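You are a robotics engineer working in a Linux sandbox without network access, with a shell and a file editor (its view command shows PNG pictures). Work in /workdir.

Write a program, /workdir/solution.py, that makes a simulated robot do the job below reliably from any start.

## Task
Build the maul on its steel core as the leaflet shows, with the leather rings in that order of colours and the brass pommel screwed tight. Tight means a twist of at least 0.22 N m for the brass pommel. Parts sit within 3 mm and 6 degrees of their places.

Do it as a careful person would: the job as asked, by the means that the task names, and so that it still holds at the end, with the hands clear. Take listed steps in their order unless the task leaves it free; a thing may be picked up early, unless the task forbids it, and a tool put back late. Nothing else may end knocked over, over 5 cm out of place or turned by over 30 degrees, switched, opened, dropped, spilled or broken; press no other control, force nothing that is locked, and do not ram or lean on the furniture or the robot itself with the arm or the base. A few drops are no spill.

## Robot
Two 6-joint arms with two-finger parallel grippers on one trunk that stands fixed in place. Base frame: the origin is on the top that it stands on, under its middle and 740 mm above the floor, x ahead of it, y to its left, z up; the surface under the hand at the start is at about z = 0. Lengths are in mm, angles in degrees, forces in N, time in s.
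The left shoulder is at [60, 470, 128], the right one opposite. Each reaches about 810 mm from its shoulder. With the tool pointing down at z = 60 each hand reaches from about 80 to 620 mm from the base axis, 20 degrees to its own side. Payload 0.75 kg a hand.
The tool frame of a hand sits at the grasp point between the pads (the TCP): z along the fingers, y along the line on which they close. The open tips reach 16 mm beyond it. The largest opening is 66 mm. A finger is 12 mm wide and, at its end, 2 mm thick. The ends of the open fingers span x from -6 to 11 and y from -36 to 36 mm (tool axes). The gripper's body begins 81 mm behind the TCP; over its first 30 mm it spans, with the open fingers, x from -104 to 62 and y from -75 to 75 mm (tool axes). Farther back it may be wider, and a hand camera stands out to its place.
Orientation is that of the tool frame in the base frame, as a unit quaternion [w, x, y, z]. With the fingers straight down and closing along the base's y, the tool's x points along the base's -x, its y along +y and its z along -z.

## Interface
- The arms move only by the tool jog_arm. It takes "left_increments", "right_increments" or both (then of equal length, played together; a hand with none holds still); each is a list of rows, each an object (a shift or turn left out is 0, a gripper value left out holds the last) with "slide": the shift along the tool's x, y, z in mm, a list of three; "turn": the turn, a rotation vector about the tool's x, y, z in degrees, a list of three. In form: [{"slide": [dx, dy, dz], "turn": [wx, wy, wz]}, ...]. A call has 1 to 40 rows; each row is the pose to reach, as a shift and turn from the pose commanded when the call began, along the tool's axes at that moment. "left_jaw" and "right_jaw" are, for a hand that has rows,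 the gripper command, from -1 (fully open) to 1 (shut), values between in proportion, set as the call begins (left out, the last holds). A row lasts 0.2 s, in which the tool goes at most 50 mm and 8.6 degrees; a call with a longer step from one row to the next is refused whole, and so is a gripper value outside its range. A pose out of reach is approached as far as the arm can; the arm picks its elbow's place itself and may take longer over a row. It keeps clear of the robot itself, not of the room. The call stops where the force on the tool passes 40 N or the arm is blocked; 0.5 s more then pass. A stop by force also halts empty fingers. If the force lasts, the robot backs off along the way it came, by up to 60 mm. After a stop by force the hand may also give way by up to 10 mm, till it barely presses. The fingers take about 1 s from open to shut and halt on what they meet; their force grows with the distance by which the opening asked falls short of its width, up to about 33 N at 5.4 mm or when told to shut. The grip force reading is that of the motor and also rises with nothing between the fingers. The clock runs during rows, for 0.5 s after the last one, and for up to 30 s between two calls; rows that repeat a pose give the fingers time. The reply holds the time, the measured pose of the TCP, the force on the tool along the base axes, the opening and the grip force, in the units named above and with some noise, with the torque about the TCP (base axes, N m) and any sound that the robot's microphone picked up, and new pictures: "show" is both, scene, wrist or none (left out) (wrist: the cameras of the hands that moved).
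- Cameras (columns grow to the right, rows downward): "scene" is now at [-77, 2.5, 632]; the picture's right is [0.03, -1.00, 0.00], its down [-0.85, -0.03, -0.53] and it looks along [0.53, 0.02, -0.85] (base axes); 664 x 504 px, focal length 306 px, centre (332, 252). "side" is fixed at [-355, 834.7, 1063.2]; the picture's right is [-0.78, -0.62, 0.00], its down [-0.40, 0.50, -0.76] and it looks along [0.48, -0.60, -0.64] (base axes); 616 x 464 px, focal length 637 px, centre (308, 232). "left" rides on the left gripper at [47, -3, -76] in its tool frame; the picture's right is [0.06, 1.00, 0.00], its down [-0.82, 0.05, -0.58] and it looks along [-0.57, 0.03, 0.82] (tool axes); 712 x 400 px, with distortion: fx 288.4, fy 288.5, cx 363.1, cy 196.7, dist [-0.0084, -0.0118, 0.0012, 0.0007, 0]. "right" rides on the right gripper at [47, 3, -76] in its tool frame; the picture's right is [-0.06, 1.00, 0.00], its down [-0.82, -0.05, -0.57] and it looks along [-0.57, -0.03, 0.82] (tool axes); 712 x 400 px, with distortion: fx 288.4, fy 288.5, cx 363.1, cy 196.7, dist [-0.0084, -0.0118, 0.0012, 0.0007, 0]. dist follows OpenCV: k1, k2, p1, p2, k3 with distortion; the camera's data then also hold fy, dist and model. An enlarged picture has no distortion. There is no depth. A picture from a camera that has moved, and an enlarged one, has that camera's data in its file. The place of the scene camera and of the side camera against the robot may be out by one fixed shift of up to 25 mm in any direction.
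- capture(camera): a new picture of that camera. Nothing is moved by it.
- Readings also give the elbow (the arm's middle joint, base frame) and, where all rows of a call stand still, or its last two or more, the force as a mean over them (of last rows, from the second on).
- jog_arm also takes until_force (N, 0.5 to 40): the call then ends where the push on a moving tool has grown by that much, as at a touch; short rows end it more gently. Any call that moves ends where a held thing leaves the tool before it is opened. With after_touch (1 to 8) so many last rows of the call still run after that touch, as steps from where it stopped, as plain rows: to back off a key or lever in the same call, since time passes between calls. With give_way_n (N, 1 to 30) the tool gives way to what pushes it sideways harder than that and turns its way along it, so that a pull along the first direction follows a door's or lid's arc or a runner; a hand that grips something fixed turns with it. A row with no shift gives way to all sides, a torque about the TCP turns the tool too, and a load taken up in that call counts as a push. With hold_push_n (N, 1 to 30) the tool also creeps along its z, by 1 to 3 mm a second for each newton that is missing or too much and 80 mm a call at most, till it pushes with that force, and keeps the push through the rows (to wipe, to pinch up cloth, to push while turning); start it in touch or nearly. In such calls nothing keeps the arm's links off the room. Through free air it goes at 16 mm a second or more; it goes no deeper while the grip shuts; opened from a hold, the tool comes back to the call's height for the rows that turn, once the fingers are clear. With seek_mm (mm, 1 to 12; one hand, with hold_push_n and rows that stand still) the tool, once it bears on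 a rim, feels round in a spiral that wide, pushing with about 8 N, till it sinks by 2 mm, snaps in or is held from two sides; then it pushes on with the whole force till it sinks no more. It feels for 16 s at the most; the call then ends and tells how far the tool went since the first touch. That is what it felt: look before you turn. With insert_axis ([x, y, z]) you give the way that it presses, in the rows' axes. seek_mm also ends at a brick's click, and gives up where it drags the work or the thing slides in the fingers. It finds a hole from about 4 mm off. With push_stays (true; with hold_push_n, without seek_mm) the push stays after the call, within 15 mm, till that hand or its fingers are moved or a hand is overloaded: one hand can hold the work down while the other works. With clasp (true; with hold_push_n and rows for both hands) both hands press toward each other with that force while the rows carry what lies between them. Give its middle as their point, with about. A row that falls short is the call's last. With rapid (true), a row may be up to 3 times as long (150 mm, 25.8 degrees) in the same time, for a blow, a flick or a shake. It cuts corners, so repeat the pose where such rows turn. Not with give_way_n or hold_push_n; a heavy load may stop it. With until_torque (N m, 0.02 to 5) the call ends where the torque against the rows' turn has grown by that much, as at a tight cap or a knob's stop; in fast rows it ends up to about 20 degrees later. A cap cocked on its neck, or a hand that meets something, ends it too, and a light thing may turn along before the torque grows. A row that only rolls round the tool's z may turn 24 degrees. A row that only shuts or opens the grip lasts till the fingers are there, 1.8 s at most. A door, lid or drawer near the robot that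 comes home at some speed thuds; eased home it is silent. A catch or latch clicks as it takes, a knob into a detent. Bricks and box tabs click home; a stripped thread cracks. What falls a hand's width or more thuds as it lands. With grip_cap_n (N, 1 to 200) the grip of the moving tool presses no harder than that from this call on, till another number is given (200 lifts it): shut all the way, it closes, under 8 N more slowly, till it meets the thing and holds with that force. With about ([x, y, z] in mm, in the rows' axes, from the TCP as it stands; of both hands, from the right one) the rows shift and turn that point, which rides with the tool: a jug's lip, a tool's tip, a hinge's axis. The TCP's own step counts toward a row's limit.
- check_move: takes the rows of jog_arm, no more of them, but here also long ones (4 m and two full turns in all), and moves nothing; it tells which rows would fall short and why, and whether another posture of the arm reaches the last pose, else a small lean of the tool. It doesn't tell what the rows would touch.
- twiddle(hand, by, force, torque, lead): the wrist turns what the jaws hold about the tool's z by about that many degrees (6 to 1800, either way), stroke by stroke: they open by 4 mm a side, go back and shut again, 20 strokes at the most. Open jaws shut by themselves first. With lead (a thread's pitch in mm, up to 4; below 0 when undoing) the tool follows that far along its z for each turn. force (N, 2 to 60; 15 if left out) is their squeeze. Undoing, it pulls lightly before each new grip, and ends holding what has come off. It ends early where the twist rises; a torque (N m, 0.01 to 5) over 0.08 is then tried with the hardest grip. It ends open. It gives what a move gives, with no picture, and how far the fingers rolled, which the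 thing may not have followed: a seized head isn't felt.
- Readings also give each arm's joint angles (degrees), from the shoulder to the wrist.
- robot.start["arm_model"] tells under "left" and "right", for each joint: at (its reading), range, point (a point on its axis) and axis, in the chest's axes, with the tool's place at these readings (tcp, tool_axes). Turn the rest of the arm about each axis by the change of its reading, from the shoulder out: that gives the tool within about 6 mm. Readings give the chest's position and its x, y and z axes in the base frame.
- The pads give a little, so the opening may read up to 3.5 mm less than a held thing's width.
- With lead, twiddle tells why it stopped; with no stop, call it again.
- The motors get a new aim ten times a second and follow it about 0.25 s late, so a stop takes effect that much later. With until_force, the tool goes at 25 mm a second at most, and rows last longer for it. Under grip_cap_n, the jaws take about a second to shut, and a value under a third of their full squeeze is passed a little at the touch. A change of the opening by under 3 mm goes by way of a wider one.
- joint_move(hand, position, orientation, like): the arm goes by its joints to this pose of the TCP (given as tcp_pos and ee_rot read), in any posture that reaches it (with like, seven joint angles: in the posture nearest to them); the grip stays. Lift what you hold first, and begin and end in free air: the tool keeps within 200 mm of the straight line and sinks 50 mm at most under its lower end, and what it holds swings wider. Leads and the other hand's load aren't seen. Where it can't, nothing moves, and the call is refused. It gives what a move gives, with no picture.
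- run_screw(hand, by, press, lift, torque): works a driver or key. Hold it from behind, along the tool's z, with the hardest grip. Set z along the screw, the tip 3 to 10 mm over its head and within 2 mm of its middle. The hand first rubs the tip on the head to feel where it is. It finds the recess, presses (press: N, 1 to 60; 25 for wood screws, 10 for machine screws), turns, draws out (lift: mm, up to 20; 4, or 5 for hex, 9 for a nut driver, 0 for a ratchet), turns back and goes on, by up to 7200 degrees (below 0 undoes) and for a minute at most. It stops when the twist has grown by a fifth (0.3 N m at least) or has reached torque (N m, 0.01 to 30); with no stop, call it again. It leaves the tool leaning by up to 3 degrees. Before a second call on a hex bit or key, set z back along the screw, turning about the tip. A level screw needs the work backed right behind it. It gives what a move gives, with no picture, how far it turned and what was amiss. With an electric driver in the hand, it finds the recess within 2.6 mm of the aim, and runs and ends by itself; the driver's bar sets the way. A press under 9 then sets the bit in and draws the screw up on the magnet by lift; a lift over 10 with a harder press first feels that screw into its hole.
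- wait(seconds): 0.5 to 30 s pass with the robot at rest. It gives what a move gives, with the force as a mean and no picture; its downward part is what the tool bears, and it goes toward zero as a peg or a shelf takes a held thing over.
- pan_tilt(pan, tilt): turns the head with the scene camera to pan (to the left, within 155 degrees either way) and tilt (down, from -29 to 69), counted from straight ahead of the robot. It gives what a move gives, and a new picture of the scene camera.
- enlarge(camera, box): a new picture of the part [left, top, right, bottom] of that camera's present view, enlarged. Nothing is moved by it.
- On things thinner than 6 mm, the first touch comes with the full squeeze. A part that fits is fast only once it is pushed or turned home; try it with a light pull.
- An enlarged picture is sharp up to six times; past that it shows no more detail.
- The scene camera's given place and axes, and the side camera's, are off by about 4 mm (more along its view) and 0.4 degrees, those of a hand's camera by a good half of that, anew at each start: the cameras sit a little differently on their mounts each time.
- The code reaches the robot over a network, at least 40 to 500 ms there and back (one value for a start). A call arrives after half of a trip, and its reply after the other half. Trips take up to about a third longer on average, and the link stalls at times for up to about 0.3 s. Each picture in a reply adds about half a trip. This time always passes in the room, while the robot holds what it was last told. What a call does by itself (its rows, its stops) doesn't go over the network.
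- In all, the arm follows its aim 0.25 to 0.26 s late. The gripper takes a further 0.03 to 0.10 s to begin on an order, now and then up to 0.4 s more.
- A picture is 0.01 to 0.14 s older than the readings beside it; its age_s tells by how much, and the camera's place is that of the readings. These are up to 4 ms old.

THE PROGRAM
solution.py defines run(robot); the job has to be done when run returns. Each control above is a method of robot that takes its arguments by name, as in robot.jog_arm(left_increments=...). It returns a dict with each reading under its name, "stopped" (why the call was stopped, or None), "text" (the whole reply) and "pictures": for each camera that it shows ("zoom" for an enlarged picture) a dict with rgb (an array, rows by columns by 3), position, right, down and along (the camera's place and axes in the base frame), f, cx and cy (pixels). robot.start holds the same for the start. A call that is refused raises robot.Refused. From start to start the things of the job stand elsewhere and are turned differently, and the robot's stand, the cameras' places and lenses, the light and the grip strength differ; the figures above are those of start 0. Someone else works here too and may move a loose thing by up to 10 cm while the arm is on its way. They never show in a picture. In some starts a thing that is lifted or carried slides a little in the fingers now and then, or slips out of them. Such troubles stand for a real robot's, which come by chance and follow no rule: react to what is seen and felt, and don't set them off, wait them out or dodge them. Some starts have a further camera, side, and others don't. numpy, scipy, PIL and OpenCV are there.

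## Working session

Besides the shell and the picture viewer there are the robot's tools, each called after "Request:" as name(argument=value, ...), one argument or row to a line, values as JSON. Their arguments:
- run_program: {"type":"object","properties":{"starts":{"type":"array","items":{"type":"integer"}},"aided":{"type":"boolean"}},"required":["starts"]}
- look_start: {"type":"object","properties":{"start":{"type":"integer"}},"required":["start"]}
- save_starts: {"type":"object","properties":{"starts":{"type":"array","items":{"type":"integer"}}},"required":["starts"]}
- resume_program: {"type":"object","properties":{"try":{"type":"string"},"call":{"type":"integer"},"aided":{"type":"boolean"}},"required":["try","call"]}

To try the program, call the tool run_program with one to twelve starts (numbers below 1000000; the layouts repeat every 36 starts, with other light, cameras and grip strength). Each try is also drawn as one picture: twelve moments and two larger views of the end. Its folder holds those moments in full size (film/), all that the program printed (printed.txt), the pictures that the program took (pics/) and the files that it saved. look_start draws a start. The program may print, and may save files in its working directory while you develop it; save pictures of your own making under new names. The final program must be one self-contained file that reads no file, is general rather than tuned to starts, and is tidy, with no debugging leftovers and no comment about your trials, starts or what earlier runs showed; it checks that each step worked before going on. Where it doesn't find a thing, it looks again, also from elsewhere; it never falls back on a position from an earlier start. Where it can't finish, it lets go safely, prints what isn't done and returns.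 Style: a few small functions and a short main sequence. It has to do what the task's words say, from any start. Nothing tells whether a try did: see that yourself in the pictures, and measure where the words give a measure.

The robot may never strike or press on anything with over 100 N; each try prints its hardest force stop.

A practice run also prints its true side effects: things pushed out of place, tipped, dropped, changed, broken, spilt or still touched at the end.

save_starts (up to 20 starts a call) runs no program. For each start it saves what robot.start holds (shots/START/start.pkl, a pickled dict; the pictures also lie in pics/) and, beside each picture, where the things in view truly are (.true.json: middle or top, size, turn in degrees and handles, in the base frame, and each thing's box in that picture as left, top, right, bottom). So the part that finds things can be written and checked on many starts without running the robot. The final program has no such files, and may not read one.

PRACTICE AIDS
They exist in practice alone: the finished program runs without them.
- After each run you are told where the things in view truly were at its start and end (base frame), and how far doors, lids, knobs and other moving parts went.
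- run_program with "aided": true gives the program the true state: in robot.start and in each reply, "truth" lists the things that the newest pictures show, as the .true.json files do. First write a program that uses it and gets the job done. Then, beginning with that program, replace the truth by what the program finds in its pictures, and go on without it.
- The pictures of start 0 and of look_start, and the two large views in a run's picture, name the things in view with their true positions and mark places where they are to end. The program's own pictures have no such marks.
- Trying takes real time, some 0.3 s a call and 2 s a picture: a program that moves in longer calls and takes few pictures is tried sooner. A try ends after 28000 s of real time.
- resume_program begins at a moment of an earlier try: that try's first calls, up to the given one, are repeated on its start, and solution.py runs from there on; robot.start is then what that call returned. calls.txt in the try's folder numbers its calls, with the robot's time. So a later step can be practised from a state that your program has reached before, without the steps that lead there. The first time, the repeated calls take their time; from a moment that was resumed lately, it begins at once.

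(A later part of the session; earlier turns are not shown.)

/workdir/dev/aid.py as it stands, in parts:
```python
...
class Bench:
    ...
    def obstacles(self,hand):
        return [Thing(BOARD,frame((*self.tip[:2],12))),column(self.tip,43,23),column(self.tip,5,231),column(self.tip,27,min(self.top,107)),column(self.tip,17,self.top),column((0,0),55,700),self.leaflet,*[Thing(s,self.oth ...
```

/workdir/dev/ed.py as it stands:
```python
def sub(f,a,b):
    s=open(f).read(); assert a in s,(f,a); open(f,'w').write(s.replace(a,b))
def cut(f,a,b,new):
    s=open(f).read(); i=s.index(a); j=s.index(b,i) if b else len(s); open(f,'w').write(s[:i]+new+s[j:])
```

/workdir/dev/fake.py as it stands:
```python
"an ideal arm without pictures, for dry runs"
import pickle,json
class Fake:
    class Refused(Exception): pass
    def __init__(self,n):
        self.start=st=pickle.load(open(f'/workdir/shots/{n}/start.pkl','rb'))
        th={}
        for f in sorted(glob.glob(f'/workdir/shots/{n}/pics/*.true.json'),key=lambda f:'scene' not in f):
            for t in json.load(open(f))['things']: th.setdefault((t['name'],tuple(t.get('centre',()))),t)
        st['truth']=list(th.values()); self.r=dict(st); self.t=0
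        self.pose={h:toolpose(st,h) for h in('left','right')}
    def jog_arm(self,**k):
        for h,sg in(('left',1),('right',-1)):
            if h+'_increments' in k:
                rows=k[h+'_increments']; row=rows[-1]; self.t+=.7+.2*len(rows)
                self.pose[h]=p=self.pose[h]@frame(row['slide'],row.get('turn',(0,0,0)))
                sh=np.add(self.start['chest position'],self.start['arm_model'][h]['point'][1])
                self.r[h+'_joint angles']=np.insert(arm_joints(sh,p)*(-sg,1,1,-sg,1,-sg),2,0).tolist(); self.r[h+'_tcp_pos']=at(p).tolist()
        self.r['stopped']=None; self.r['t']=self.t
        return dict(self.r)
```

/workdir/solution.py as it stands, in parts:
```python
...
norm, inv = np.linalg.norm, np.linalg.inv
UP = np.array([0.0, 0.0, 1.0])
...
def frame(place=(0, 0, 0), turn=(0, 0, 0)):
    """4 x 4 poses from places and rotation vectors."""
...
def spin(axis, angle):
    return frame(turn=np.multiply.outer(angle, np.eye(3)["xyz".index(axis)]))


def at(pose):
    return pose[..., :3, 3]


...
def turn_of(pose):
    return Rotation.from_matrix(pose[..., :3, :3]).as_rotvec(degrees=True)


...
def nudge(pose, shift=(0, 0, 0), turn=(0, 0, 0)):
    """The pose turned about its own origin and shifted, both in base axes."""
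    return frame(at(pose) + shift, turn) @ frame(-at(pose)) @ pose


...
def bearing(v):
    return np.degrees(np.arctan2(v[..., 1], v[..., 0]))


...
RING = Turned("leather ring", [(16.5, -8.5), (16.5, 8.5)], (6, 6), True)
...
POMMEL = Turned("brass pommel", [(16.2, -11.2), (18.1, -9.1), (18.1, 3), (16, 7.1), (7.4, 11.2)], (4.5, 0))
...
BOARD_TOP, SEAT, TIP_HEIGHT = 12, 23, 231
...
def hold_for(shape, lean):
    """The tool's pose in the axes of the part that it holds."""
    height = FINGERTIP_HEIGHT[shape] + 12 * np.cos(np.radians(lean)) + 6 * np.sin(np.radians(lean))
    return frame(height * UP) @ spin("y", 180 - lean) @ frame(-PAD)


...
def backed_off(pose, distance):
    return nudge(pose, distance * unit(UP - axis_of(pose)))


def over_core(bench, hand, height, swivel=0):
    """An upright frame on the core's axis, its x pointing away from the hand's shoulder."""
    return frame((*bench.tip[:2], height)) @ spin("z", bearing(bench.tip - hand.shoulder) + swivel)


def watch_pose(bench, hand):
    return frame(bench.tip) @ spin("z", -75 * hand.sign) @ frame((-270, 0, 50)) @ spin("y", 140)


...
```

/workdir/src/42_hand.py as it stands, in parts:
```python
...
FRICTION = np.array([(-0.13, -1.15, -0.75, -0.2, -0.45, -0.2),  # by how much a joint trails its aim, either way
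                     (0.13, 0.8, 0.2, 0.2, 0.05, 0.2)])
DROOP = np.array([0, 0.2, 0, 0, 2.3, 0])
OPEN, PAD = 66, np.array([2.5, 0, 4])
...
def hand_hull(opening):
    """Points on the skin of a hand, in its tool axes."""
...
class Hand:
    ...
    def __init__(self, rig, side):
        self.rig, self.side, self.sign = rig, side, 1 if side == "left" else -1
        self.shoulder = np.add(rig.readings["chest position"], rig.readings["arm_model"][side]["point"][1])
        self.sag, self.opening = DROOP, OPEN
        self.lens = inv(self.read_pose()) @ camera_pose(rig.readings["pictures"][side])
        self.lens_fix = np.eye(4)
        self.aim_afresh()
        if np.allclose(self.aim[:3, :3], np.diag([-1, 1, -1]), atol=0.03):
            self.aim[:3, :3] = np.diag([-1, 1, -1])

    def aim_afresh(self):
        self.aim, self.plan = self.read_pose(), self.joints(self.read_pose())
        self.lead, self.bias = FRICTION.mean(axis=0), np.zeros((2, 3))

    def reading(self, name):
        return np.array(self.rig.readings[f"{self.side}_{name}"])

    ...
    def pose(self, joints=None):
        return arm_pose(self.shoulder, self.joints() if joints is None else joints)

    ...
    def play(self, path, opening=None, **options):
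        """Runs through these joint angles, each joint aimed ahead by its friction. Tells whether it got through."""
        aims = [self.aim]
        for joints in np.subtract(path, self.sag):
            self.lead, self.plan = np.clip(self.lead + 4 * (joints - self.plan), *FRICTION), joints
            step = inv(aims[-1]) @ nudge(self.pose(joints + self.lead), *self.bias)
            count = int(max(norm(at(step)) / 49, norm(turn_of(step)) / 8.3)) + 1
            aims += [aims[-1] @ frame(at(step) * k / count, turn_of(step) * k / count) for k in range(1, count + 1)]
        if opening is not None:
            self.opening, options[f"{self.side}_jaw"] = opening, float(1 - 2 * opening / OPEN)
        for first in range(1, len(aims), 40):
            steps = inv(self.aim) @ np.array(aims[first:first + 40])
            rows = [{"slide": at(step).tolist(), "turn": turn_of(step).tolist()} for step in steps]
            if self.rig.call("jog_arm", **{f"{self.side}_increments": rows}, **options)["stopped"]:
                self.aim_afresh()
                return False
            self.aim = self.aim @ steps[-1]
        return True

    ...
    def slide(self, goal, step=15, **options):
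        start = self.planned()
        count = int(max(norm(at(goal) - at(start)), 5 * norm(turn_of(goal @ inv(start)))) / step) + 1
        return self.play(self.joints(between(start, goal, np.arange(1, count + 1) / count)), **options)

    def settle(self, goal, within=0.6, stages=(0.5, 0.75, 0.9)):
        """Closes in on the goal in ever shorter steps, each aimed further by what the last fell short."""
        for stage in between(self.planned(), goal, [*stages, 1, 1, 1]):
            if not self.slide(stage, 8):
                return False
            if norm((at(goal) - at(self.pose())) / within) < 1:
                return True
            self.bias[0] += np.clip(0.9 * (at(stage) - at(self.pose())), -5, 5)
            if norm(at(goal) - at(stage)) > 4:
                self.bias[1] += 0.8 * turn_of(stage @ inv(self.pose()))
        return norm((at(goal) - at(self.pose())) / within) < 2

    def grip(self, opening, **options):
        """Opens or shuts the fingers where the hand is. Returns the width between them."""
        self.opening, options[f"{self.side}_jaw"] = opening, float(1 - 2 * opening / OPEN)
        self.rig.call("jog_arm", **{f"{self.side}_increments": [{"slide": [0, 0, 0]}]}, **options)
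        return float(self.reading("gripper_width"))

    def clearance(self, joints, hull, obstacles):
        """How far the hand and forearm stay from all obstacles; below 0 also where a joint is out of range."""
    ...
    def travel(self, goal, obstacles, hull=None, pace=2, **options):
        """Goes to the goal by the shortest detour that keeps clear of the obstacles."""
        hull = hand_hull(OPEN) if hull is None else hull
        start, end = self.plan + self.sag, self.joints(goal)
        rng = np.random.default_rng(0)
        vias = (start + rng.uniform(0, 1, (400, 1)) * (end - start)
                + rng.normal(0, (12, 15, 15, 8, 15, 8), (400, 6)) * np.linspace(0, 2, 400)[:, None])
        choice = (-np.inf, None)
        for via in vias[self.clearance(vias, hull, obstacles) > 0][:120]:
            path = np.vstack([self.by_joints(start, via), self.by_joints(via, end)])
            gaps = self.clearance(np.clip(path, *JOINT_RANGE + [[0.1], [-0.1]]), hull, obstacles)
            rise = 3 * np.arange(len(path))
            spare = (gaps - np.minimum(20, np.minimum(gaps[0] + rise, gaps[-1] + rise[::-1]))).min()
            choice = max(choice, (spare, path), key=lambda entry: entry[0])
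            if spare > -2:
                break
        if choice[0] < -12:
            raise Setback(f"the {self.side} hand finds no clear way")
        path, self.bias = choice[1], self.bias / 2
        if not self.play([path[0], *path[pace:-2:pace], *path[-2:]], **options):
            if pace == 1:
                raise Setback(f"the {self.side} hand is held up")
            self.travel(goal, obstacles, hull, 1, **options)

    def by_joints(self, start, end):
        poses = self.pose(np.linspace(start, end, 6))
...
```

View /workdir/tmp/m.png

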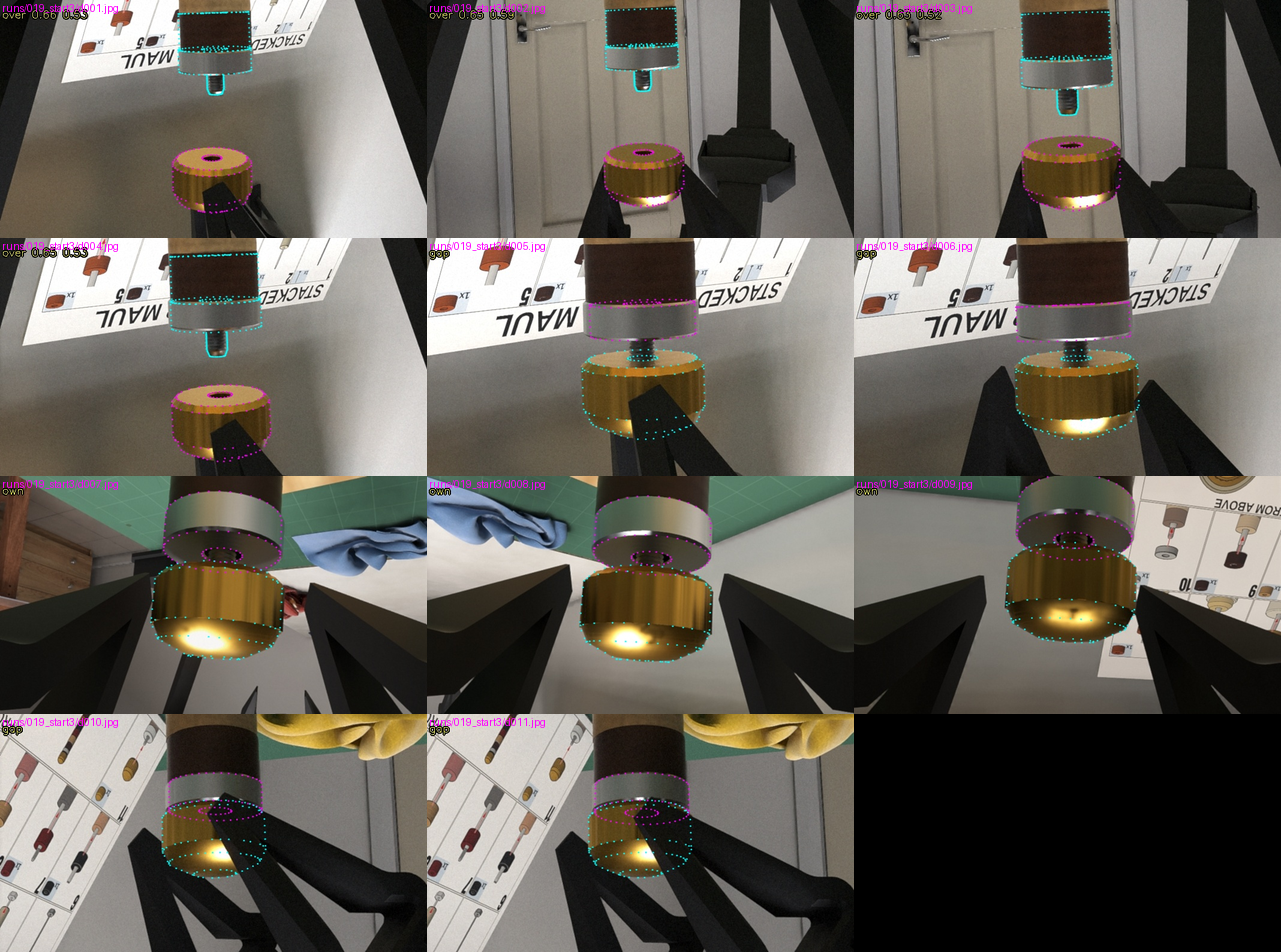

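```bash
cd /workdir && cp -r src tmp/src_v1 && python3 - <<'EOF'
exec(open('/workdir/dev/ed.py').read())
f='src/42_hand.py'
sub(f,'''        self.lead, self.bias = FRICTION.mean(axis=0), np.zeros((2, 3))''','''        self.lead = np.zeros(6)''')
sub(f,'''        self.sag, self.opening = DROOP, OPEN''','''        self.sag, self.friction, self.opening = DROOP, FRICTION, OPEN''')
sub(f,'nudge(self.pose(joints + self.lead), *self.bias)','self.pose(joints + self.lead)')
sub(f,'np.clip(self.lead + 4 * (joints - self.plan), *FRICTION)','np.clip(self.lead + 6 * (joints - self.plan), *self.friction)')
cut(f,'    def settle','    def grip','''    def take_stock(self, before=None):
        """Plans on from where the joints stand. Their trail since they left the angles before tells their friction."""
        joints = self.joints() - self.sag
        pushed = self.lead == self.friction
        self.plan, self.lead = joints, self.plan + self.lead - joints
        ways, width = np.array([[-1], [1]]), FRICTION[1] - FRICTION[0]
        edges = self.friction
        if before is not None:
            moved = ways * (joints - before) > 0.04
            edges = np.where(pushed, self.lead + 0.05 * ways * width * ~moved, edges)
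            edges = np.where(ways * (joints - before) > 0.25, self.lead, edges)
        self.friction = self.lead + ways * np.clip(ways * (edges - self.lead), 0, width)

    def settle(self, goal, within, shares=(0.5, 0.55, 0.7)):
        """Closes in on the goal in ever shorter steps."""
        for share in (*shares, 1, 1, 1):
            miss = at(goal) - at(self.pose())
            if norm(miss / within) < 1:
                break
            before, turn = self.joints() - self.sag, turn_of(goal @ inv(self.pose()))
            if not self.slide(nudge(self.pose(), share * miss, turn * (norm(miss) > 8)), 8):
                return False
            self.take_stock(before)
        return norm((at(goal) - at(self.pose())) / within) < 2

''')
sub(f,'''        path, self.bias = choice[1], self.bias / 2''','''        path, self.friction = choice[1], (self.friction + FRICTION) / 2''')
sub(f,'''            self.travel(goal, obstacles, hull, 1, **options)
''','''            self.travel(goal, obstacles, hull, 1, **options)
        self.take_stock()
''')
EOF
cat > dev/e2.py <<'EOF'
def run(robot):
    b=Bench(robot); rig=b.rig; D=[]; G=[np.eye(4)]; rng=np.random.default_rng(1)
    oc=rig.call
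    def call(c,**k):
        r=oc(c,**k)
        h=[x for x in b.hands if x.side+'_increments' in k][0]
        D.append(dict(t=r['t'],side=h.side,n=len(k[h.side+'_increments']),aim=h.plan+h.lead,plan=h.plan,q=h.joints()-h.sag,fr=h.friction,err=at(h.pose())-at(G[0]),rot=turn_of(h.pose()@inv(G[0])),F=h.reading('wrist_force'),M=h.reading('ft_torque'),stop=r['stopped'],tag=G[-1]))
        return r
    rig.call=call
    try:
        for h in b.hands: G[:]=watch_pose(b,h),'watch'; h.travel(G[0],b.obstacles(h))
        for h in b.hands:
            for lean,spot in((35,(430,200)),(25,(250,-60)),(35,(300,300)),(25,(490,60))):
                g=frame((spot[0],spot[1]*h.sign,130))@spin('z',bearing(np.array([spot[0],spot[1]*h.sign,0])-h.shoulder)+rng.uniform(-30,30))@spin('y',180-lean)
                if h.clearance(h.joints(g),hand_hull(OPEN),b.obstacles(h))>15:
                    G[:]=backed_off(g,45),'travel'; h.travel(G[0],b.obstacles(h))
                    for d,s in((18,5),(0,1)):
                        g=nudge(g,rng.normal(0,s,3),rng.normal(0,s/5,3)); G[:]=backed_off(g,d),f'pick{d}'; h.settle(G[0],np.array([1.2,1.2,.8])+d/5,(.5,.6))
                g=over_core(b,h,TIP_HEIGHT+55)@hold_for(RING,lean)
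                side=over_core(b,h,0)[:3,:3]@(np.sign((h.joints(nudge(g,UP))-h.joints(g))[1]),.7,0)
                G[:]=nudge(g,52*UP+14*side),'travel'; h.travel(G[0],b.obstacles(h))
                G[:]=nudge(g,24*UP+7*side),'hover'; h.settle(G[0],3,(.5,.7))
                g=nudge(g,rng.normal(0,1.5,3),rng.normal(0,1,3))
                G[:]=g,'near'; h.settle(g,(.3,.3,1.5))
                G[:]=nudge(g,-4*UP),'in4'; h.slide(G[0],2)
                G[:]=nudge(g,-12*UP),'in12'; h.slide(G[0],2)
            G[:]=watch_pose(b,h),'watch'; h.travel(G[0],b.obstacles(h))
    finally: pickle.dump(D,open('data.pkl','wb'))
EOF
cat src/*.py dev/aid.py dev/e2.py > solution.py; cd dev; python3 - <<'EOF'
exec(open('dv.py').read()); exec(open('fake.py').read()); exec(open('aid.py').read()); exec(open('e2.py').read())
import os; os.chdir('/workdir/tmp')
r=Fake(2); run(r); print(r.t)
EOF
```

```text
159.20000000000005
```

Request:
run_program(
  starts=[2,3,6],
  aided=true,
)

```text
start 2: the program crashed; ended at 192 s after 75 calls; force stops 4, the hardest at 46 N; side effects: none; picture: runs/020_start2/film.png
truly, at the start (base frame, mm): maul head middle [333.0, 216.0, 47.0], turned 139.0 degrees; brass guard middle [171.0, -137.0, 7.0], turned -177.0 degrees; leather grip ring middle [156.0, -64.0, 9.0], turned -45.0 degrees; leather grip ring middle [429.0, 238.0, 16.0], turned 90.0 degrees; leather grip ring middle [339.0, 28.0, 21.0], turned -117.0 degrees; leather grip ring middle [401.0, 118.0, 21.0], turned 137.0 degrees; leather grip ring middle [230.0, 65.0, 21.0], turned 151.0 degrees; leather grip ring middle [168.0, 21.0, 9.0], turned 74.0 degrees; ferrule middle [424.0, 32.0, 15.0], turned -2.0 degrees; brass pommel middle [237.0, -367.0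, 11.0], turned 54.0 degrees; maul core middle [310.0, -45.0, 122.0], turned -90.0 degrees; maul kit board middle [310.0, -45.0, 12.0], turned -90.0 degrees; leaflet middle [564.0, 273.0, 133.0], turned -90.0 degrees; polishing cloth middle [305.0, 433.0, 15.0], its own corners [[346.0, 379.0, 1.0], [384.0, 504.0, 1.0], [378.0, 505.0, 1.0], [205.0, 461.0, 1.0]], 36% lying open
truly, at the end (base frame, mm): maul head middle [333.0, 216.0, 47.0], turned 139.0 degrees; brass guard middle [171.0, -137.0, 7.0], turned -177.0 degrees; leather grip ring middle [156.0, -64.0, 9.0], turned -45.0 degrees; leather grip ring middle [429.0, 238.0, 16.0], turned 90.0 degrees; leather grip ring middle [339.0, 28.0, 21.0], turned -117.0 degrees; leather grip ring middle [401.0, 118.0, 21.0], turned 137.0 degrees; leather grip ring middle [230.0, 65.0, 21.0], turned 151.0 degrees; leather grip ring middle [168.0, 21.0, 9.0], turned 74.0 degrees; ferrule middle [424.0, 32.0, 15.0], turned -2.0 degrees; brass pommel middle [237.0, -367.0, 11.0], turned 54.0 degrees; maul core middle [310.0, -45.0, 122.0], turned -90.0 degrees; polishing cloth middle [331.0, -549.0, 15.0], its own corners [[406.0, -544.0, 1.0], [331.0, -500.0, 8.0], [192.0, -494.0, 1.0], [358.0, -623.0, 1.0]], 32% lying open; maul kit board middle [310.0, -45.0, 12.0], turned -90.0 degrees
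Traceback (most recent call last):
  File "solution.py", line 773, in run
    G[:]=nudge(g,52*UP+14*side),'travel'; h.travel(G[0],b.obstacles(h))
                                          ~~~~~~~~^^^^^^^^^^^^^^^^^^^^^
  File "solution.py", line 526, in travel
    raise Setback(f"the {self.side} hand finds no clear way")
<run_path>.Setback: the left hand finds no clear way

start 3: the program ran to its end; ended at 273 s after 172 calls; force stops 3, the hardest at 40 N; side effects: none; picture: runs/020_start3/film.png
truly, at the start (base frame, mm): maul head middle [345.0, 162.0, 47.0], turned 45.0 degrees; brass guard middle [254.0, -188.0, 19.0], turned 121.0 degrees; leather grip ring middle [228.0, -259.0, 9.0], turned -119.0 degrees; leather grip ring middle [492.0, 27.0, 9.0], turned -17.0 degrees; leather grip ring middle [281.0, -29.0, 21.0], turned 68.0 degrees; leather grip ring middle [428.0, 97.0, 21.0], turned -132.0 degrees; leather grip ring middle [507.0, -119.0, 9.0], turned 115.0 degrees; leather grip ring middle [298.0, 89.0, 21.0], turned 147.0 degrees; ferrule middle [283.0, 253.0, 17.0], turned -126.0 degrees; brass pommel middle [215.0, -59.0, 11.0], turned 9.0 degrees; maul core middle [360.0, 5.0, 122.0], turned -90.0 degrees; maul kit board middle [360.0, 5.0, 12.0], turned -90.0 degrees; leaflet middle [612.0, 288.0, 133.0], turned -92.0 degrees; polishing cloth middle [354.0, 483.0, 15.0], its own corners [[396.0, 429.0, 1.0], [434.0, 554.0, 1.0], [428.0, 555.0, 1.0], [255.0, 512.0, 1.0]], 36% lying open
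truly, at the end (base frame, mm): maul head middle [345.0, 162.0, 47.0], turned 45.0 degrees; brass guard middle [254.0, -188.0, 19.0], turned 121.0 degrees; leather grip ring middle [228.0, -259.0, 9.0], turned -119.0 degrees; leather grip ring middle [492.0, 27.0, 9.0], turned -17.0 degrees; leather grip ring middle [281.0, -29.0, 21.0], turned 68.0 degrees; leather grip ring middle [428.0, 97.0, 21.0], turned -132.0 degrees; leather grip ring middle [507.0, -119.0, 9.0], turned 115.0 degrees; leather grip ring middle [298.0, 89.0, 21.0], turned 147.0 degrees; ferrule middle [283.0, 253.0, 17.0], turned -126.0 degrees; brass pommel middle [215.0, -59.0, 11.0], turned 9.0 degrees; maul core middle [360.0, 5.0, 122.0], turned -90.0 degrees; maul kit board middle [360.0, 5.0, 12.0], turned -90.0 degrees; polishing cloth middle [354.0, 483.0, 15.0], its own corners [[396.0, 429.0, 1.0], [434.0, 554.0, 1.0], [428.0, 555.0, 1.0], [255.0, 512.0, 1.0]], 36% lying open; leaflet middle [612.0, 288.0, 133.0], turned -92.0 degrees; polishing cloth middle [381.0, -499.0, 15.0], its own corners [[456.0, -494.0, 1.0], [381.0, -450.0, 8.0], [242.0, -444.0, 1.0], [408.0, -573.0, 1.0]], 32% lying open

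start 6: the program crashed; ended at 362 s after 121 calls; force stops 5, the hardest at 49 N; side effects: none; picture: runs/020_start6/film.png
truly, at the start (base frame, mm): maul head middle [388.0, 138.0, 47.0], turned 125.0 degrees; brass guard middle [157.0, -208.0, 7.0], turned -151.0 degrees; leather grip ring middle [310.0, -130.0, 21.0], turned -143.0 degrees; leather grip ring middle [226.0, -43.0, 21.0], turned 154.0 degrees; leather grip ring middle [451.0, -135.0, 9.0], turned -25.0 degrees; leather grip ring middle [440.0, -37.0, 9.0], turned 95.0 degrees; leather grip ring middle [175.0, -127.0, 9.0], turned 131.0 degrees; leather grip ring middle [418.0, 30.0, 21.0], turned -37.0 degrees; ferrule middle [163.0, 231.0, 5.0], turned 172.0 degrees; brass pommel middle [376.0, -190.0, 23.0], turned 132.0 degrees; maul core middle [310.0, -45.0, 122.0], turned -90.0 degrees; maul kit board middle [310.0, -45.0, 12.0], turned -90.0 degrees; leaflet middle [578.0, 319.0, 133.0], turned -88.0 degrees; polishing cloth middle [305.0, 433.0, 15.0], its own corners [[346.0, 379.0, 1.0], [384.0, 504.0, 1.0], [378.0, 505.0, 1.0], [206.0, 461.0, 1.0]], 36% lying open
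truly, at the end (base frame, mm): maul head middle [382.0, 138.0, 47.0], turned 126.0 degrees; brass guard middle [157.0, -208.0, 7.0], turned -151.0 degrees; leather grip ring middle [308.0, -131.0, 21.0], turned -143.0 degrees; leather grip ring middle [223.0, -45.0, 21.0], turned 154.0 degrees; leather grip ring middle [451.0, -135.0, 9.0], turned -25.0 degrees; leather grip ring middle [440.0, -37.0, 9.0], turned 95.0 degrees; leather grip ring middle [175.0, -127.0, 9.0], turned 131.0 degrees; leather grip ring middle [414.0, 30.0, 21.0], turned -37.0 degrees; ferrule middle [163.0, 231.0, 5.0], turned 172.0 degrees; brass pommel middle [374.0, -190.0, 23.0], turned 133.0 degrees; maul core middle [307.0, -46.0, 122.0], turned -89.0 degrees; polishing cloth middle [331.0, -549.0, 15.0], its own corners [[405.0, -544.0, 1.0], [331.0, -500.0, 8.0], [192.0, -494.0, 1.0], [358.0, -623.0, 1.0]], 32% lying open; maul kit board middle [306.0, -46.0, 12.0], turned -89.0 degrees
Traceback (most recent call last):
  File "solution.py", line 773, in run
    G[:]=nudge(g,52*UP+14*side),'travel'; h.travel(G[0],b.obstacles(h))
                                          ~~~~~~~~^^^^^^^^^^^^^^^^^^^^^
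  File "solution.py", line 531, in travel
    self.travel(goal, obstacles, hull, 1, **options)
    ~~~~~~~~~~~^^^^^^^^^^^^^^^^^^^^^^^^^^^^^^^^^^^^^
  File "solution.py", line 530, in travel
    raise Setback(f"the {self.side} hand is held up")
<run_path>.Setback: the left hand is held up
```

```bash
cd /workdir && cat > dev/show.py <<'EOF'
import pickle,sys,numpy as np
np.set_printoptions(precision=1,suppress=True,linewidth=250,formatter={'float':lambda x:'%.1f'%x})
D=pickle.load(open(f'runs/{sys.argv[1]}/data.pkl','rb'))
f2=lambda v:' '.join('%.2f'%x for x in v)
for i,d in list(enumerate(D))[int(sys.argv[2]):int(sys.argv[3])]:
    print(i,d['t'],d['side'][0],d['tag'],d['n'],'e',d['err'],'q',d['q'][[1,2]].round().astype(int),'dq',f2((d['q']-D[i-1]['q'])[[0,1,2,4]]),'| d',f2((d['aim']-d['q'])[[0,1,2,4]]),'F',d['F'].round().astype(int),(d['stop'] or '')[:70])
EOF
python3 dev/show.py 020_start3 0 50
```

```text
0 3.8 l watch 15 e [-0.2 1.9 5.1] q [-28 114] dq -77.26 -34.65 33.63 -6.31 | d -0.02 -0.93 1.11 -1.31 F [11 -5  7] 
1 7.6 r watch 15 e [-0.1 -2.2 4.9] q [-28 114] dq 46.00 0.65 -0.19 -1.58 | d 0.51 -0.82 0.75 -1.24 F [10  4  8] 
2 10.1 l travel 8 e [-0.7 0.3 -0.2] q [ -3 111] dq -60.36 24.55 -3.20 -31.51 | d -0.14 0.84 -0.31 -1.11 F [-8  6 -1] 
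3 11.4 l pick18 3 e [-6.0 3.3 14.7] q [ -1 112] dq 0.56 2.27 0.47 -1.84 | d -0.19 0.88 0.42 -1.12 F [ 1 -1  6] 
4 12.4 l pick18 2 e [-2.8 1.2 6.1] q [  0 112] dq 0.03 1.24 0.30 -1.65 | d -0.25 0.90 0.48 -1.32 F [ 0 -1  6] 
5 13.3 l pick18 1 e [0.5 -0.1 -0.0] q [  2 112] dq -0.01 1.03 0.04 -1.17 | d -0.11 0.85 0.49 -1.18 F [2 0 6] 
6 14.3 l pick0 2 e [-3.5 1.0 6.8] q [  3 112] dq 0.07 1.21 0.41 -1.23 | d -0.01 0.77 0.44 -1.31 F [-1  1  4] 
7 15.2 l pick0 1 e [-2.0 0.5 2.5] q [  3 112] dq 0.10 0.64 0.04 -0.59 | d 0.01 0.81 0.24 -1.40 F [-4  1  4] 
8 16.0 l pick0 1 e [0.3 0.0 -0.1] q [  4 112] dq 0.26 0.53 -0.04 -0.69 | d -0.11 0.83 -0.44 -1.08 F [-13   8   0] 
9 19.3 l travel 12 e [1.2 -3.6 -1.2] q [29 29] dq -20.90 25.49 -82.89 56.50 | d 0.16 -1.18 2.77 -2.09 F [-10  15 -10] 
10 20.3 l hover 2 e [8.3 -8.3 -6.7] q [26 42] dq -0.12 -3.63 12.65 -7.22 | d 0.14 -3.00 2.47 -2.06 F [ 18 -25  14] 
11 21.5 l hover 2 e [-1.4 -2.8 -2.1] q [21 50] dq -0.27 -5.08 8.21 -5.43 | d 0.11 -2.25 1.18 -1.32 F [ 16 -24  13] 
12 22.3 l hover 1 e [0.6 -1.2 -1.0] q [21 50] dq 0.35 -0.16 0.12 -0.16 | d 0.16 -2.32 1.00 -0.86 F [ 13 -20  10] 
13 23.3 l near 2 e [4.7 0.7 11.9] q [18 55] dq -0.20 -2.08 5.08 -2.60 | d -0.17 -1.98 0.70 -1.02 F [ 14 -21  12] 
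14 24.2 l near 1 e [1.0 0.0 5.4] q [18 58] dq -0.55 -0.72 2.34 -1.52 | d -0.00 -2.08 0.96 -1.40 F [ 14 -21  11] 
15 25.0 l near 1 e [0.4 -0.5 1.6] q [18 59] dq -0.09 -0.14 0.93 -0.70 | d 0.01 -2.27 1.27 -1.62 F [ 14 -21  11] 
16 25.9 l near 1 e [0.3 -0.5 0.0] q [17 59] dq -0.01 -0.18 0.61 -0.53 | d 0.01 -2.32 1.32 -1.52 F [ 13 -21  11] 
17 26.7 l near 1 e [0.2 -0.5 -0.1] q [17 59] dq -0.01 0.06 -0.09 0.13 | d 0.03 -2.52 1.62 -1.73 F [ 13 -20   9] 
18 27.6 l near 1 e [-0.2 0.4 1.0] q [17 60] dq 0.02 -0.41 0.50 -0.39 | d 0.08 -2.32 1.30 -1.39 F [ 13 -21  10] 
19 28.9 l in4 3 e [0.4 0.5 -1.1] q [17 61] dq -0.05 -0.27 1.59 -1.33 | d 0.15 -2.22 0.96 -1.16 F [ 14 -20  11] 
20 30.3 l in12 4 e [0.7 0.8 -0.9] q [16 64] dq 0.05 -0.43 2.20 -1.87 | d 0.10 -2.16 0.87 -1.03 F [ 13 -20  10] 
21 32.5 l travel 7 e [1.4 2.1 4.1] q [23 72] dq -10.12 6.20 8.06 -3.06 | d -0.25 0.41 0.66 -1.14 F [ 1 -2  6] 
22 33.7 l pick18 3 e [-0.9 4.1 12.4] q [24 72] dq -1.15 1.20 0.16 -1.37 | d -0.09 0.55 0.11 -0.82 F [-1  3  4] 
23 34.5 l pick18 1 e [0.3 1.4 5.3] q [25 72] dq -0.09 0.79 0.08 -0.87 | d -0.08 0.60 0.08 -0.58 F [1 0 5] 
24 35.4 l pick18 1 e [-0.9 2.2 -3.4] q [25 73] dq -0.10 0.37 0.90 -0.67 | d -0.07 0.63 0.23 -0.69 F [ 1 -1  6] 
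25 36.2 l pick0 1 e [0.0 3.9 5.9] q [26 73] dq 0.03 0.90 0.07 -0.87 | d 0.18 0.51 0.32 -0.91 F [ 1 -3  6] 
26 37.0 l pick0 1 e [-2.4 2.3 0.2] q [26 73] dq -0.08 0.52 0.23 -0.44 | d -0.10 0.57 -0.40 -0.80 F [-5 12  0] 
27 37.9 l pick0 1 e [0.0 -0.3 -0.9] q [27 72] dq 0.12 0.78 -1.09 0.40 | d 0.20 0.43 -0.36 -0.68 F [-9 20 -4] 
28 38.7 l pick0 1 e [0.6 0.1 -0.2] q [27 72] dq 0.09 -0.05 -0.04 0.11 | d 0.12 -0.18 -0.34 -0.68 F [-1  1  1] 
29 41.1 l travel 9 e [-18.0 -7.8 -35.9] q [41 11] dq 10.77 14.04 -60.67 44.73 | d 1.80 -1.82 -0.55 1.92 F [-3  5 -1] 
30 42.3 l hover 3 e [-3.4 -9.7 -8.4] q [38 17] dq 0.13 -2.62 5.55 -3.63 | d 1.92 0.38 -6.10 5.78 F [ 0 -1 -2] 
31 43.4 l hover 2 e [-0.7 -1.1 -14.0] q [36 22] dq 0.81 -2.22 4.95 -0.93 | d 1.79 4.69 -16.65 10.70 F [-3  2 -9] 
32 44.4 l hover 2 e [-3.5 5.6 -7.6] q [32 29] dq 0.29 -4.65 7.42 -3.68 | d 1.66 13.45 -34.62 19.59 F [ 16 -24  15] 
33 45.4 l hover 2 e [-11.7 18.8 -18.8] q [23 46] dq -0.00 -8.50 16.96 -8.86 | d 1.53 30.70 -69.55 37.34 F [ 16 -23  13] 
34 46.9 l hover 4 e [-43.7 71.6 -68.0] q [ 6 81] dq 0.28 -17.08 34.63 -17.95 | d 1.11 65.04 -139.10 73.03 F [  9 -16   6] 
35 48.8 l near 6 e [-59.4 101.5 -87.0] q [-2 98] dq 0.22 -7.55 17.17 -8.72 | d 0.41 81.61 -173.19 90.40 F [  9 -14   4] 
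36 51.7 l near 11 e [-100.1 164.9 -151.8] q [-13 123] dq 0.63 -11.26 25.02 -14.17 | d -0.97 105.38 -223.29 116.99 F [  7 -13   1] 
37 56.5 l near 22 e [-181.3 291.7 -279.7] q [-27 165] dq 6.77 -14.05 42.52 -28.96 | d -9.22 142.04 -313.08 170.87 F [ 2  1 20] 
38 57.4 l near 40 e [-181.4 291.8 -279.6] q [-27 165] dq 0.13 -0.00 -0.01 0.11 | d -17.84 195.88 -437.95 242.55 F [ 1  1 19] 
39 58.2 l near 16 e [-181.4 291.7 -279.6] q [-27 166] dq 0.00 -0.03 0.07 -0.12 | d -17.84 195.92 -438.02 242.67 F [ 1  1 17] 
40 59.1 l near 40 e [-181.5 291.5 -279.5] q [-27 166] dq -0.04 -0.04 0.06 -0.13 | d -26.42 249.83 -563.02 314.61 F [ 1  1 16] 
41 61.8 l near 16 e [-163.6 301.6 -276.4] q [-28 165] dq -3.76 -0.65 -0.53 -1.01 | d -22.65 250.48 -562.50 315.62 F [ 2 -3  5] stopped in row 11 (left hand): the force on the tool passed its limit 
42 63.0 l in4 40 e [-166.6 301.7 -273.9] q [-28 166] dq 0.74 -0.16 0.53 -0.69 | d -23.40 250.09 -561.29 315.12 F [ 8 -7  4] 
43 67.4 l in4 40 e [-146.1 311.7 -271.3] q [-26 164] dq 6.98 1.33 -1.91 1.38 | d -30.38 248.76 -559.38 313.74 F [1 0 5] stopped in row 19 (left hand): the force on the tool passed its limit 
44 68.6 l in12 40 e [-147.4 313.4 -265.8] q [-26 165] dq 2.15 -0.13 1.20 -1.79 | d -32.52 247.94 -557.39 313.28 F [10  4 21] 
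45 74.3 l in12 40 e [-131.2 334.4 -263.6] q [-26 162] dq 6.94 0.55 -2.68 6.05 | d -39.46 247.39 -554.71 307.24 F [ 2 -2  9] stopped in row 26 (left hand): the force on the tool passed its limit 
46 77.8 l travel 14 e [29.5 26.3 123.5] q [-27 106] dq 9.04 -0.81 -56.45 57.55 | d -0.09 92.41 -189.11 96.12 F [10 -6  7] 
47 81.0 l pick18 13 e [102.0 38.9 179.7] q [-10  86] dq 12.15 16.69 -20.08 8.10 | d -0.50 73.42 -148.11 71.13 F [-12   1 -10] 
48 86.9 l pick18 26 e [153.0 -41.2 247.3] q [13 49] dq 0.77 22.80 -36.83 16.20 | d -0.92 36.41 -73.62 28.10 F [-19   4 -17] 
49 94.9 l pick18 37 e [182.0 -132.3 211.6] q [11 66] dq -7.90 -1.69 17.28 -29.84 | d -0.82 -1.86 0.02 -0.36 F [21 -7 10] 
```

```bash
cd /workdir && python3 dev/show.py 020_start6 8 40
```

```text
8 15.3 l pick0 1 e [-0.2 0.4 -0.2] q [  4 113] dq 0.02 0.45 0.06 -0.41 | d 0.10 1.02 -0.02 -0.73 F [-1  0  6] 
9 18.8 l travel 13 e [13.0 3.5 -11.7] q [38 15] dq -25.98 34.52 -97.40 62.28 | d -1.39 1.91 -4.70 2.58 F [2 1 4] 
10 19.7 l hover 2 e [10.9 -3.4 2.4] q [32 29] dq -0.80 -5.86 13.76 -7.00 | d -1.34 -2.17 -0.72 0.09 F [ 14 -26  15] 
11 20.7 l hover 2 e [3.9 -0.5 2.3] q [28 38] dq -0.60 -4.76 8.91 -5.45 | d -1.49 -2.10 -0.59 0.10 F [ 15 -27  16] 
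12 21.5 l hover 1 e [0.4 -0.3 -0.9] q [27 40] dq -0.41 -1.03 2.37 -1.23 | d -1.48 -2.26 -0.46 0.03 F [ 14 -27  16] 
13 22.5 l near 2 e [4.2 -2.1 11.5] q [24 47] dq -0.39 -2.61 6.58 -4.17 | d -1.35 -2.16 -0.62 0.30 F [ 12 -24  13] 
14 23.4 l near 1 e [1.4 -0.9 5.2] q [23 50] dq -0.10 -0.90 2.56 -1.27 | d -1.32 -2.26 -0.39 -0.02 F [ 13 -23  13] 
15 24.2 l near 1 e [1.1 -0.7 1.4] q [22 51] dq 0.04 -0.61 1.81 -1.40 | d -1.44 -2.24 -0.55 0.31 F [ 12 -24  11] 
16 24.9 l near 1 e [-1.4 -0.3 1.1] q [22 52] dq -0.23 -0.43 0.74 -0.31 | d -1.30 -2.21 -0.38 0.12 F [ 12 -24  12] 
17 25.7 l near 1 e [-1.3 -0.6 -0.4] q [22 53] dq -0.01 -0.21 0.69 -0.68 | d -1.05 -1.82 -0.90 0.61 F [ 10 -23  11] 
18 26.5 l near 1 e [-0.4 -0.6 0.9] q [22 53] dq 0.12 0.02 -0.21 -0.01 | d -0.97 -1.52 -1.27 0.72 F [ -3   4 -10] 
19 27.7 l in4 3 e [0.4 0.2 0.6] q [22 53] dq 0.01 0.05 0.58 -0.13 | d -1.28 -2.09 -0.56 0.39 F [ 12 -22  11] 
20 29.1 l in12 4 e [0.3 0.6 2.0] q [22 55] dq 0.01 -0.38 1.81 -1.23 | d -1.29 -2.47 0.01 -0.24 F [ 11 -23  11] 
21 30.4 l travel 3 e [-8.4 28.6 -26.9] q [37 17] dq 1.71 15.40 -37.45 31.76 | d -1.10 3.09 -7.25 3.90 F [-7 12 -8] 
22 31.4 l hover 2 e [-1.1 16.6 -14.2] q [37 21] dq -0.42 -0.10 3.44 -2.54 | d -1.31 6.97 -16.94 8.50 F [  7 -11   9] 
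23 32.4 l hover 2 e [-5.6 14.8 -21.5] q [34 28] dq -0.63 -2.96 7.07 -4.01 | d -1.26 14.08 -33.73 16.89 F [ 13 -27  16] 
24 33.8 l hover 4 e [-13.8 31.2 -25.0] q [25 45] dq 0.00 -9.32 17.10 -8.67 | d -1.43 30.90 -67.63 34.01 F [ 10 -18   8] 
25 35.5 l hover 6 e [-42.6 85.1 -68.1] q [ 8 79] dq -0.18 -16.94 33.62 -16.98 | d -1.44 64.77 -135.14 68.11 F [  9 -18   7] 
26 39.3 l hover 16 e [-138.0 275.5 -235.6] q [-25 147] dq -0.18 -32.47 67.95 -36.38 | d -1.24 131.10 -270.61 138.63 F [  7 -10   0] 
27 42.5 l near 24 e [-168.6 339.9 -278.4] q [-31 166] dq -1.44 -6.38 19.66 -12.68 | d -1.37 159.01 -332.95 173.57 F [  6 -11  -2] 
28 43.3 l near 33 e [-168.7 340.0 -278.5] q [-31 166] dq -0.03 -0.01 0.03 -0.02 | d -1.71 184.05 -388.47 204.59 F [  6 -10  -2] 
29 44.2 l near 40 e [-168.8 340.2 -278.6] q [-31 166] dq -0.00 -0.08 0.11 -0.13 | d -1.77 218.32 -462.95 245.42 F [  6 -10  -2] 
30 44.9 l near 2 e [-168.8 340.2 -278.6] q [-31 166] dq 0.00 0.00 0.00 0.00 | d -1.77 218.32 -462.95 245.42 F [ 5 -9 -3] 
31 45.8 l near 40 e [-168.9 340.3 -278.7] q [-31 166] dq -0.03 0.03 -0.03 0.10 | d -1.15 286.48 -606.29 321.07 F [ 6 -9 -4] 
32 50.1 l near 19 e [-78.1 272.9 -151.4] q [-25 133] dq 11.13 6.17 -33.01 27.13 | d -12.29 280.30 -573.28 293.94 F [-6  7 -4] 
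33 57.5 l near 40 e [77.3 151.9 97.3] q [27 19] dq 7.39 51.81 -114.62 62.61 | d -30.45 290.37 -568.94 279.82 F [-7  8 -7] 
34 58.3 l near 2 e [78.0 151.6 95.2] q [28 17] dq 0.03 1.06 -1.63 1.07 | d -30.48 289.32 -567.31 278.75 F [ -9  11 -11] 
35 63.9 l near 25 e [17.1 134.5 63.8] q [11 53] dq -2.98 -17.10 35.98 -17.78 | d -45.70 315.44 -597.32 281.35 F [-10  15 -15] 
36 72.5 l in4 40 e [-4.0 85.7 82.1] q [20 36] dq -4.42 9.64 -17.05 6.00 | d -56.49 330.49 -606.63 275.79 F [-12  18 -19] 
37 75.5 l in4 36 e [-8.7 65.2 86.8] q [33 11] dq -1.77 13.06 -24.86 11.30 | d -54.72 317.43 -581.78 264.49 F [-4  4 -1] 
38 77.1 l in12 4 e [-13.6 86.7 68.2] q [18 44] dq 1.75 -15.31 32.76 -13.53 | d -56.48 330.56 -609.00 274.61 F [ 1 -2 -6] 
39 80.0 l travel 27 e [-149.5 146.5 -3.0] q [-42 143] dq 99.43 -60.07 99.16 11.90 | d -105.21 163.55 -302.69 74.33 F [-1 -2  4] 
```

```bash
cd /workdir && python3 - <<'EOF'
exec(open('/workdir/dev/ed.py').read())
f='src/42_hand.py'
sub(f,'joints, self.plan + self.lead - joints','joints, np.clip(self.plan + self.lead - joints, -4, 4)')
cut('dev/e2.py','            for lean,spot','            G[:]=watch_pose(b,h),\'watch\'; h.travel(G[0],b.obstacles(h))\n    finally','''            for k in range(10):
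                lean=(35,35,25,25,35)[k//2]
                g=nudge(over_core(b,h,TIP_HEIGHT+13),over_core(b,h,0)[:3,1]*110*-h.sign)@hold_for(POMMEL,lean)
                if h.joints(nudge(g,50*UP))[2]<42: lean=35; g=g@inv(hold_for(POMMEL,25))@hold_for(POMMEL,35)
                G[:]=nudge(g,(rng.uniform(-50,80),h.sign*rng.uniform(80,200),rng.uniform(-60,0))),'away'; h.travel(G[0],b.obstacles(h))
                side=over_core(b,h,0)[:3,:3]@(-1.*(sum(h.joints(g)[1:3])>86),.7,0)*(k%2)
                G[:]=nudge(g,50*UP+12*side),'travel'; h.travel(G[0],b.obstacles(h))
                G[:]=nudge(g,24*UP+6*side),'hover'; h.settle(G[0],3,(.5,.7))
                g=nudge(g,rng.normal(0,1.5,3),rng.normal(0,1,3))
                G[:]=g,f'near{k%2}'; h.settle(g,(.3,.3,1.5))
                G[:]=nudge(g,-4*UP),'in4'; h.slide(G[0],2)
                G[:]=nudge(g,-12*UP),'in12'; h.slide(G[0],2)
''')
EOF
cat src/*.py dev/aid.py dev/e2.py > solution.py; cd dev; python3 - <<'EOF'
exec(open('dv.py').read()); exec(open('fake.py').read()); exec(open('aid.py').read()); exec(open('e2.py').read())
import os; os.chdir('/workdir/tmp')
for n in 2,3:
    r=Fake(n); run(r); print(r.t, min(d['q'][2] for d in pickle.load(open('data.pkl','rb'))))
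EOF
cat > /workdir/dev/show2.py <<'EOF'
import pickle,sys,numpy as np,itertools
np.set_printoptions(precision=1,suppress=True,linewidth=250,formatter={'float':lambda x:'%.1f'%x})
for r in sys.argv[1:]:
    D=pickle.load(open(f'runs/{r}/data.pkl','rb'))
    for tag,g in itertools.groupby(D,key=lambda d:d['tag']):
        g=list(g); e=np.array([d['err'] for d in g])
        if tag=='hover': print(r[-6:],g[0]['side'][0],'q2',round(g[-1]['q'][2]),'hover',len(g),'minz %.1f'%e[:,2].min(),end=' | ')
        if tag[:4]=='near': print(tag,len(g),e[-1],'minz %.1f'%e[:,2].min(),'rot',g[-1]['rot'],end=' | ')
        if tag=='in4': print(e[-1],end=' ')
        if tag=='in12': print(e[-1])
EOF
```

```text
288.00000000000006 42.97573910863295
290.2000000000001 47.25118943795998
```

Request:
run_program(
  starts=[2,3],
  aided=true,
)

```text
start 2: the program ran to its end; ended at 369 s after 253 calls; force stops 0; side effects: none; picture: runs/021_start2/film.png
truly, at the start (base frame, mm): maul head middle [333.0, 216.0, 47.0], turned 139.0 degrees; brass guard middle [171.0, -137.0, 7.0], turned -177.0 degrees; leather grip ring middle [156.0, -64.0, 9.0], turned -45.0 degrees; leather grip ring middle [429.0, 238.0, 16.0], turned 90.0 degrees; leather grip ring middle [339.0, 28.0, 21.0], turned -117.0 degrees; leather grip ring middle [401.0, 118.0, 21.0], turned 137.0 degrees; leather grip ring middle [230.0, 65.0, 21.0], turned 151.0 degrees; leather grip ring middle [168.0, 21.0, 9.0], turned 74.0 degrees; ferrule middle [424.0, 32.0, 15.0], turned -2.0 degrees; brass pommel middle [237.0, -367.0, 11.0], turned 54.0 degrees; maul core middle [310.0, -45.0, 122.0], turned -90.0 degrees; maul kit board middle [310.0, -45.0, 12.0], turned -90.0 degrees;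 leaflet middle [564.0, 273.0, 133.0], turned -90.0 degrees; polishing cloth middle [305.0, 433.0, 15.0], its own corners [[346.0, 379.0, 1.0], [384.0, 504.0, 1.0], [378.0, 505.0, 1.0], [205.0, 461.0, 1.0]], 36% lying open
truly, at the end (base frame, mm): maul head middle [333.0, 216.0, 47.0], turned 139.0 degrees; brass guard middle [171.0, -137.0, 7.0], turned -177.0 degrees; leather grip ring middle [156.0, -64.0, 9.0], turned -45.0 degrees; leather grip ring middle [429.0, 238.0, 16.0], turned 90.0 degrees; leather grip ring middle [339.0, 28.0, 21.0], turned -117.0 degrees; leather grip ring middle [401.0, 118.0, 21.0], turned 137.0 degrees; leather grip ring middle [230.0, 65.0, 21.0], turned 151.0 degrees; leather grip ring middle [168.0, 21.0, 9.0], turned 74.0 degrees; ferrule middle [424.0, 32.0, 15.0], turned -2.0 degrees; brass pommel middle [237.0, -367.0, 11.0], turned 54.0 degrees; maul core middle [310.0, -45.0, 122.0], turned -90.0 degrees; polishing cloth middle [305.0, 433.0, 15.0], its own corners [[346.0, 379.0, 1.0], [384.0, 504.0, 1.0], [378.0, 505.0, 1.0], [205.0, 461.0, 1.0]], 36% lying open; polishing cloth middle [331.0, -549.0, 15.0], its own corners [[406.0, -544.0, 1.0], [331.0, -500.0, 8.0], [192.0, -494.0, 1.0], [358.0, -623.0, 1.0]], 32% lying open; leaflet middle [564.0, 273.0, 133.0], turned -90.0 degrees; maul kit board middle [310.0, -45.0, 12.0], turned -90.0 degrees

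start 3: the program ran to its end; ended at 303 s after 244 calls; force stops 0; side effects: none; picture: runs/021_start3/film.png
truly, at the start (base frame, mm): maul head middle [345.0, 162.0, 47.0], turned 45.0 degrees; brass guard middle [254.0, -188.0, 19.0], turned 121.0 degrees; leather grip ring middle [228.0, -259.0, 9.0], turned -119.0 degrees; leather grip ring middle [492.0, 27.0, 9.0], turned -17.0 degrees; leather grip ring middle [281.0, -29.0, 21.0], turned 68.0 degrees; leather grip ring middle [428.0, 97.0, 21.0], turned -132.0 degrees; leather grip ring middle [507.0, -119.0, 9.0], turned 115.0 degrees; leather grip ring middle [298.0, 89.0, 21.0], turned 147.0 degrees; ferrule middle [283.0, 253.0, 17.0], turned -126.0 degrees; brass pommel middle [215.0, -59.0, 11.0], turned 9.0 degrees; maul core middle [360.0, 5.0, 122.0], turned -90.0 degrees; maul kit board middle [360.0, 5.0, 12.0], turned -90.0 degrees; leaflet middle [612.0, 288.0, 133.0], turned -92.0 degrees; polishing cloth middle [354.0, 483.0, 15.0], its own corners [[396.0, 429.0, 1.0], [434.0, 554.0, 1.0], [428.0, 555.0, 1.0], [255.0, 512.0, 1.0]], 36% lying open
truly, at the end (base frame, mm): maul head middle [345.0, 162.0, 47.0], turned 45.0 degrees; brass guard middle [254.0, -188.0, 19.0], turned 121.0 degrees; leather grip ring middle [228.0, -259.0, 9.0], turned -119.0 degrees; leather grip ring middle [492.0, 27.0, 9.0], turned -17.0 degrees; leather grip ring middle [281.0, -29.0, 21.0], turned 68.0 degrees; leather grip ring middle [428.0, 97.0, 21.0], turned -132.0 degrees; leather grip ring middle [507.0, -119.0, 9.0], turned 115.0 degrees; leather grip ring middle [298.0, 89.0, 21.0], turned 147.0 degrees; ferrule middle [283.0, 253.0, 17.0], turned -126.0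 degrees; brass pommel middle [215.0, -59.0, 11.0], turned 9.0 degrees; polishing cloth middle [354.0, 483.0, 15.0], its own corners [[396.0, 429.0, 1.0], [434.0, 554.0, 1.0], [428.0, 555.0, 1.0], [255.0, 512.0, 1.0]], 36% lying open; maul core middle [360.0, 5.0, 122.0], turned -90.0 degrees; leaflet middle [612.0, 288.0, 133.0], turned -92.0 degrees; polishing cloth middle [381.0, -499.0, 15.0], its own corners [[456.0, -494.0, 1.0], [381.0, -450.0, 8.0], [242.0, -444.0, 1.0], [408.0, -573.0, 1.0]], 32% lying open; maul kit board middle [360.0, 5.0, 12.0], turned -90.0 degrees
```

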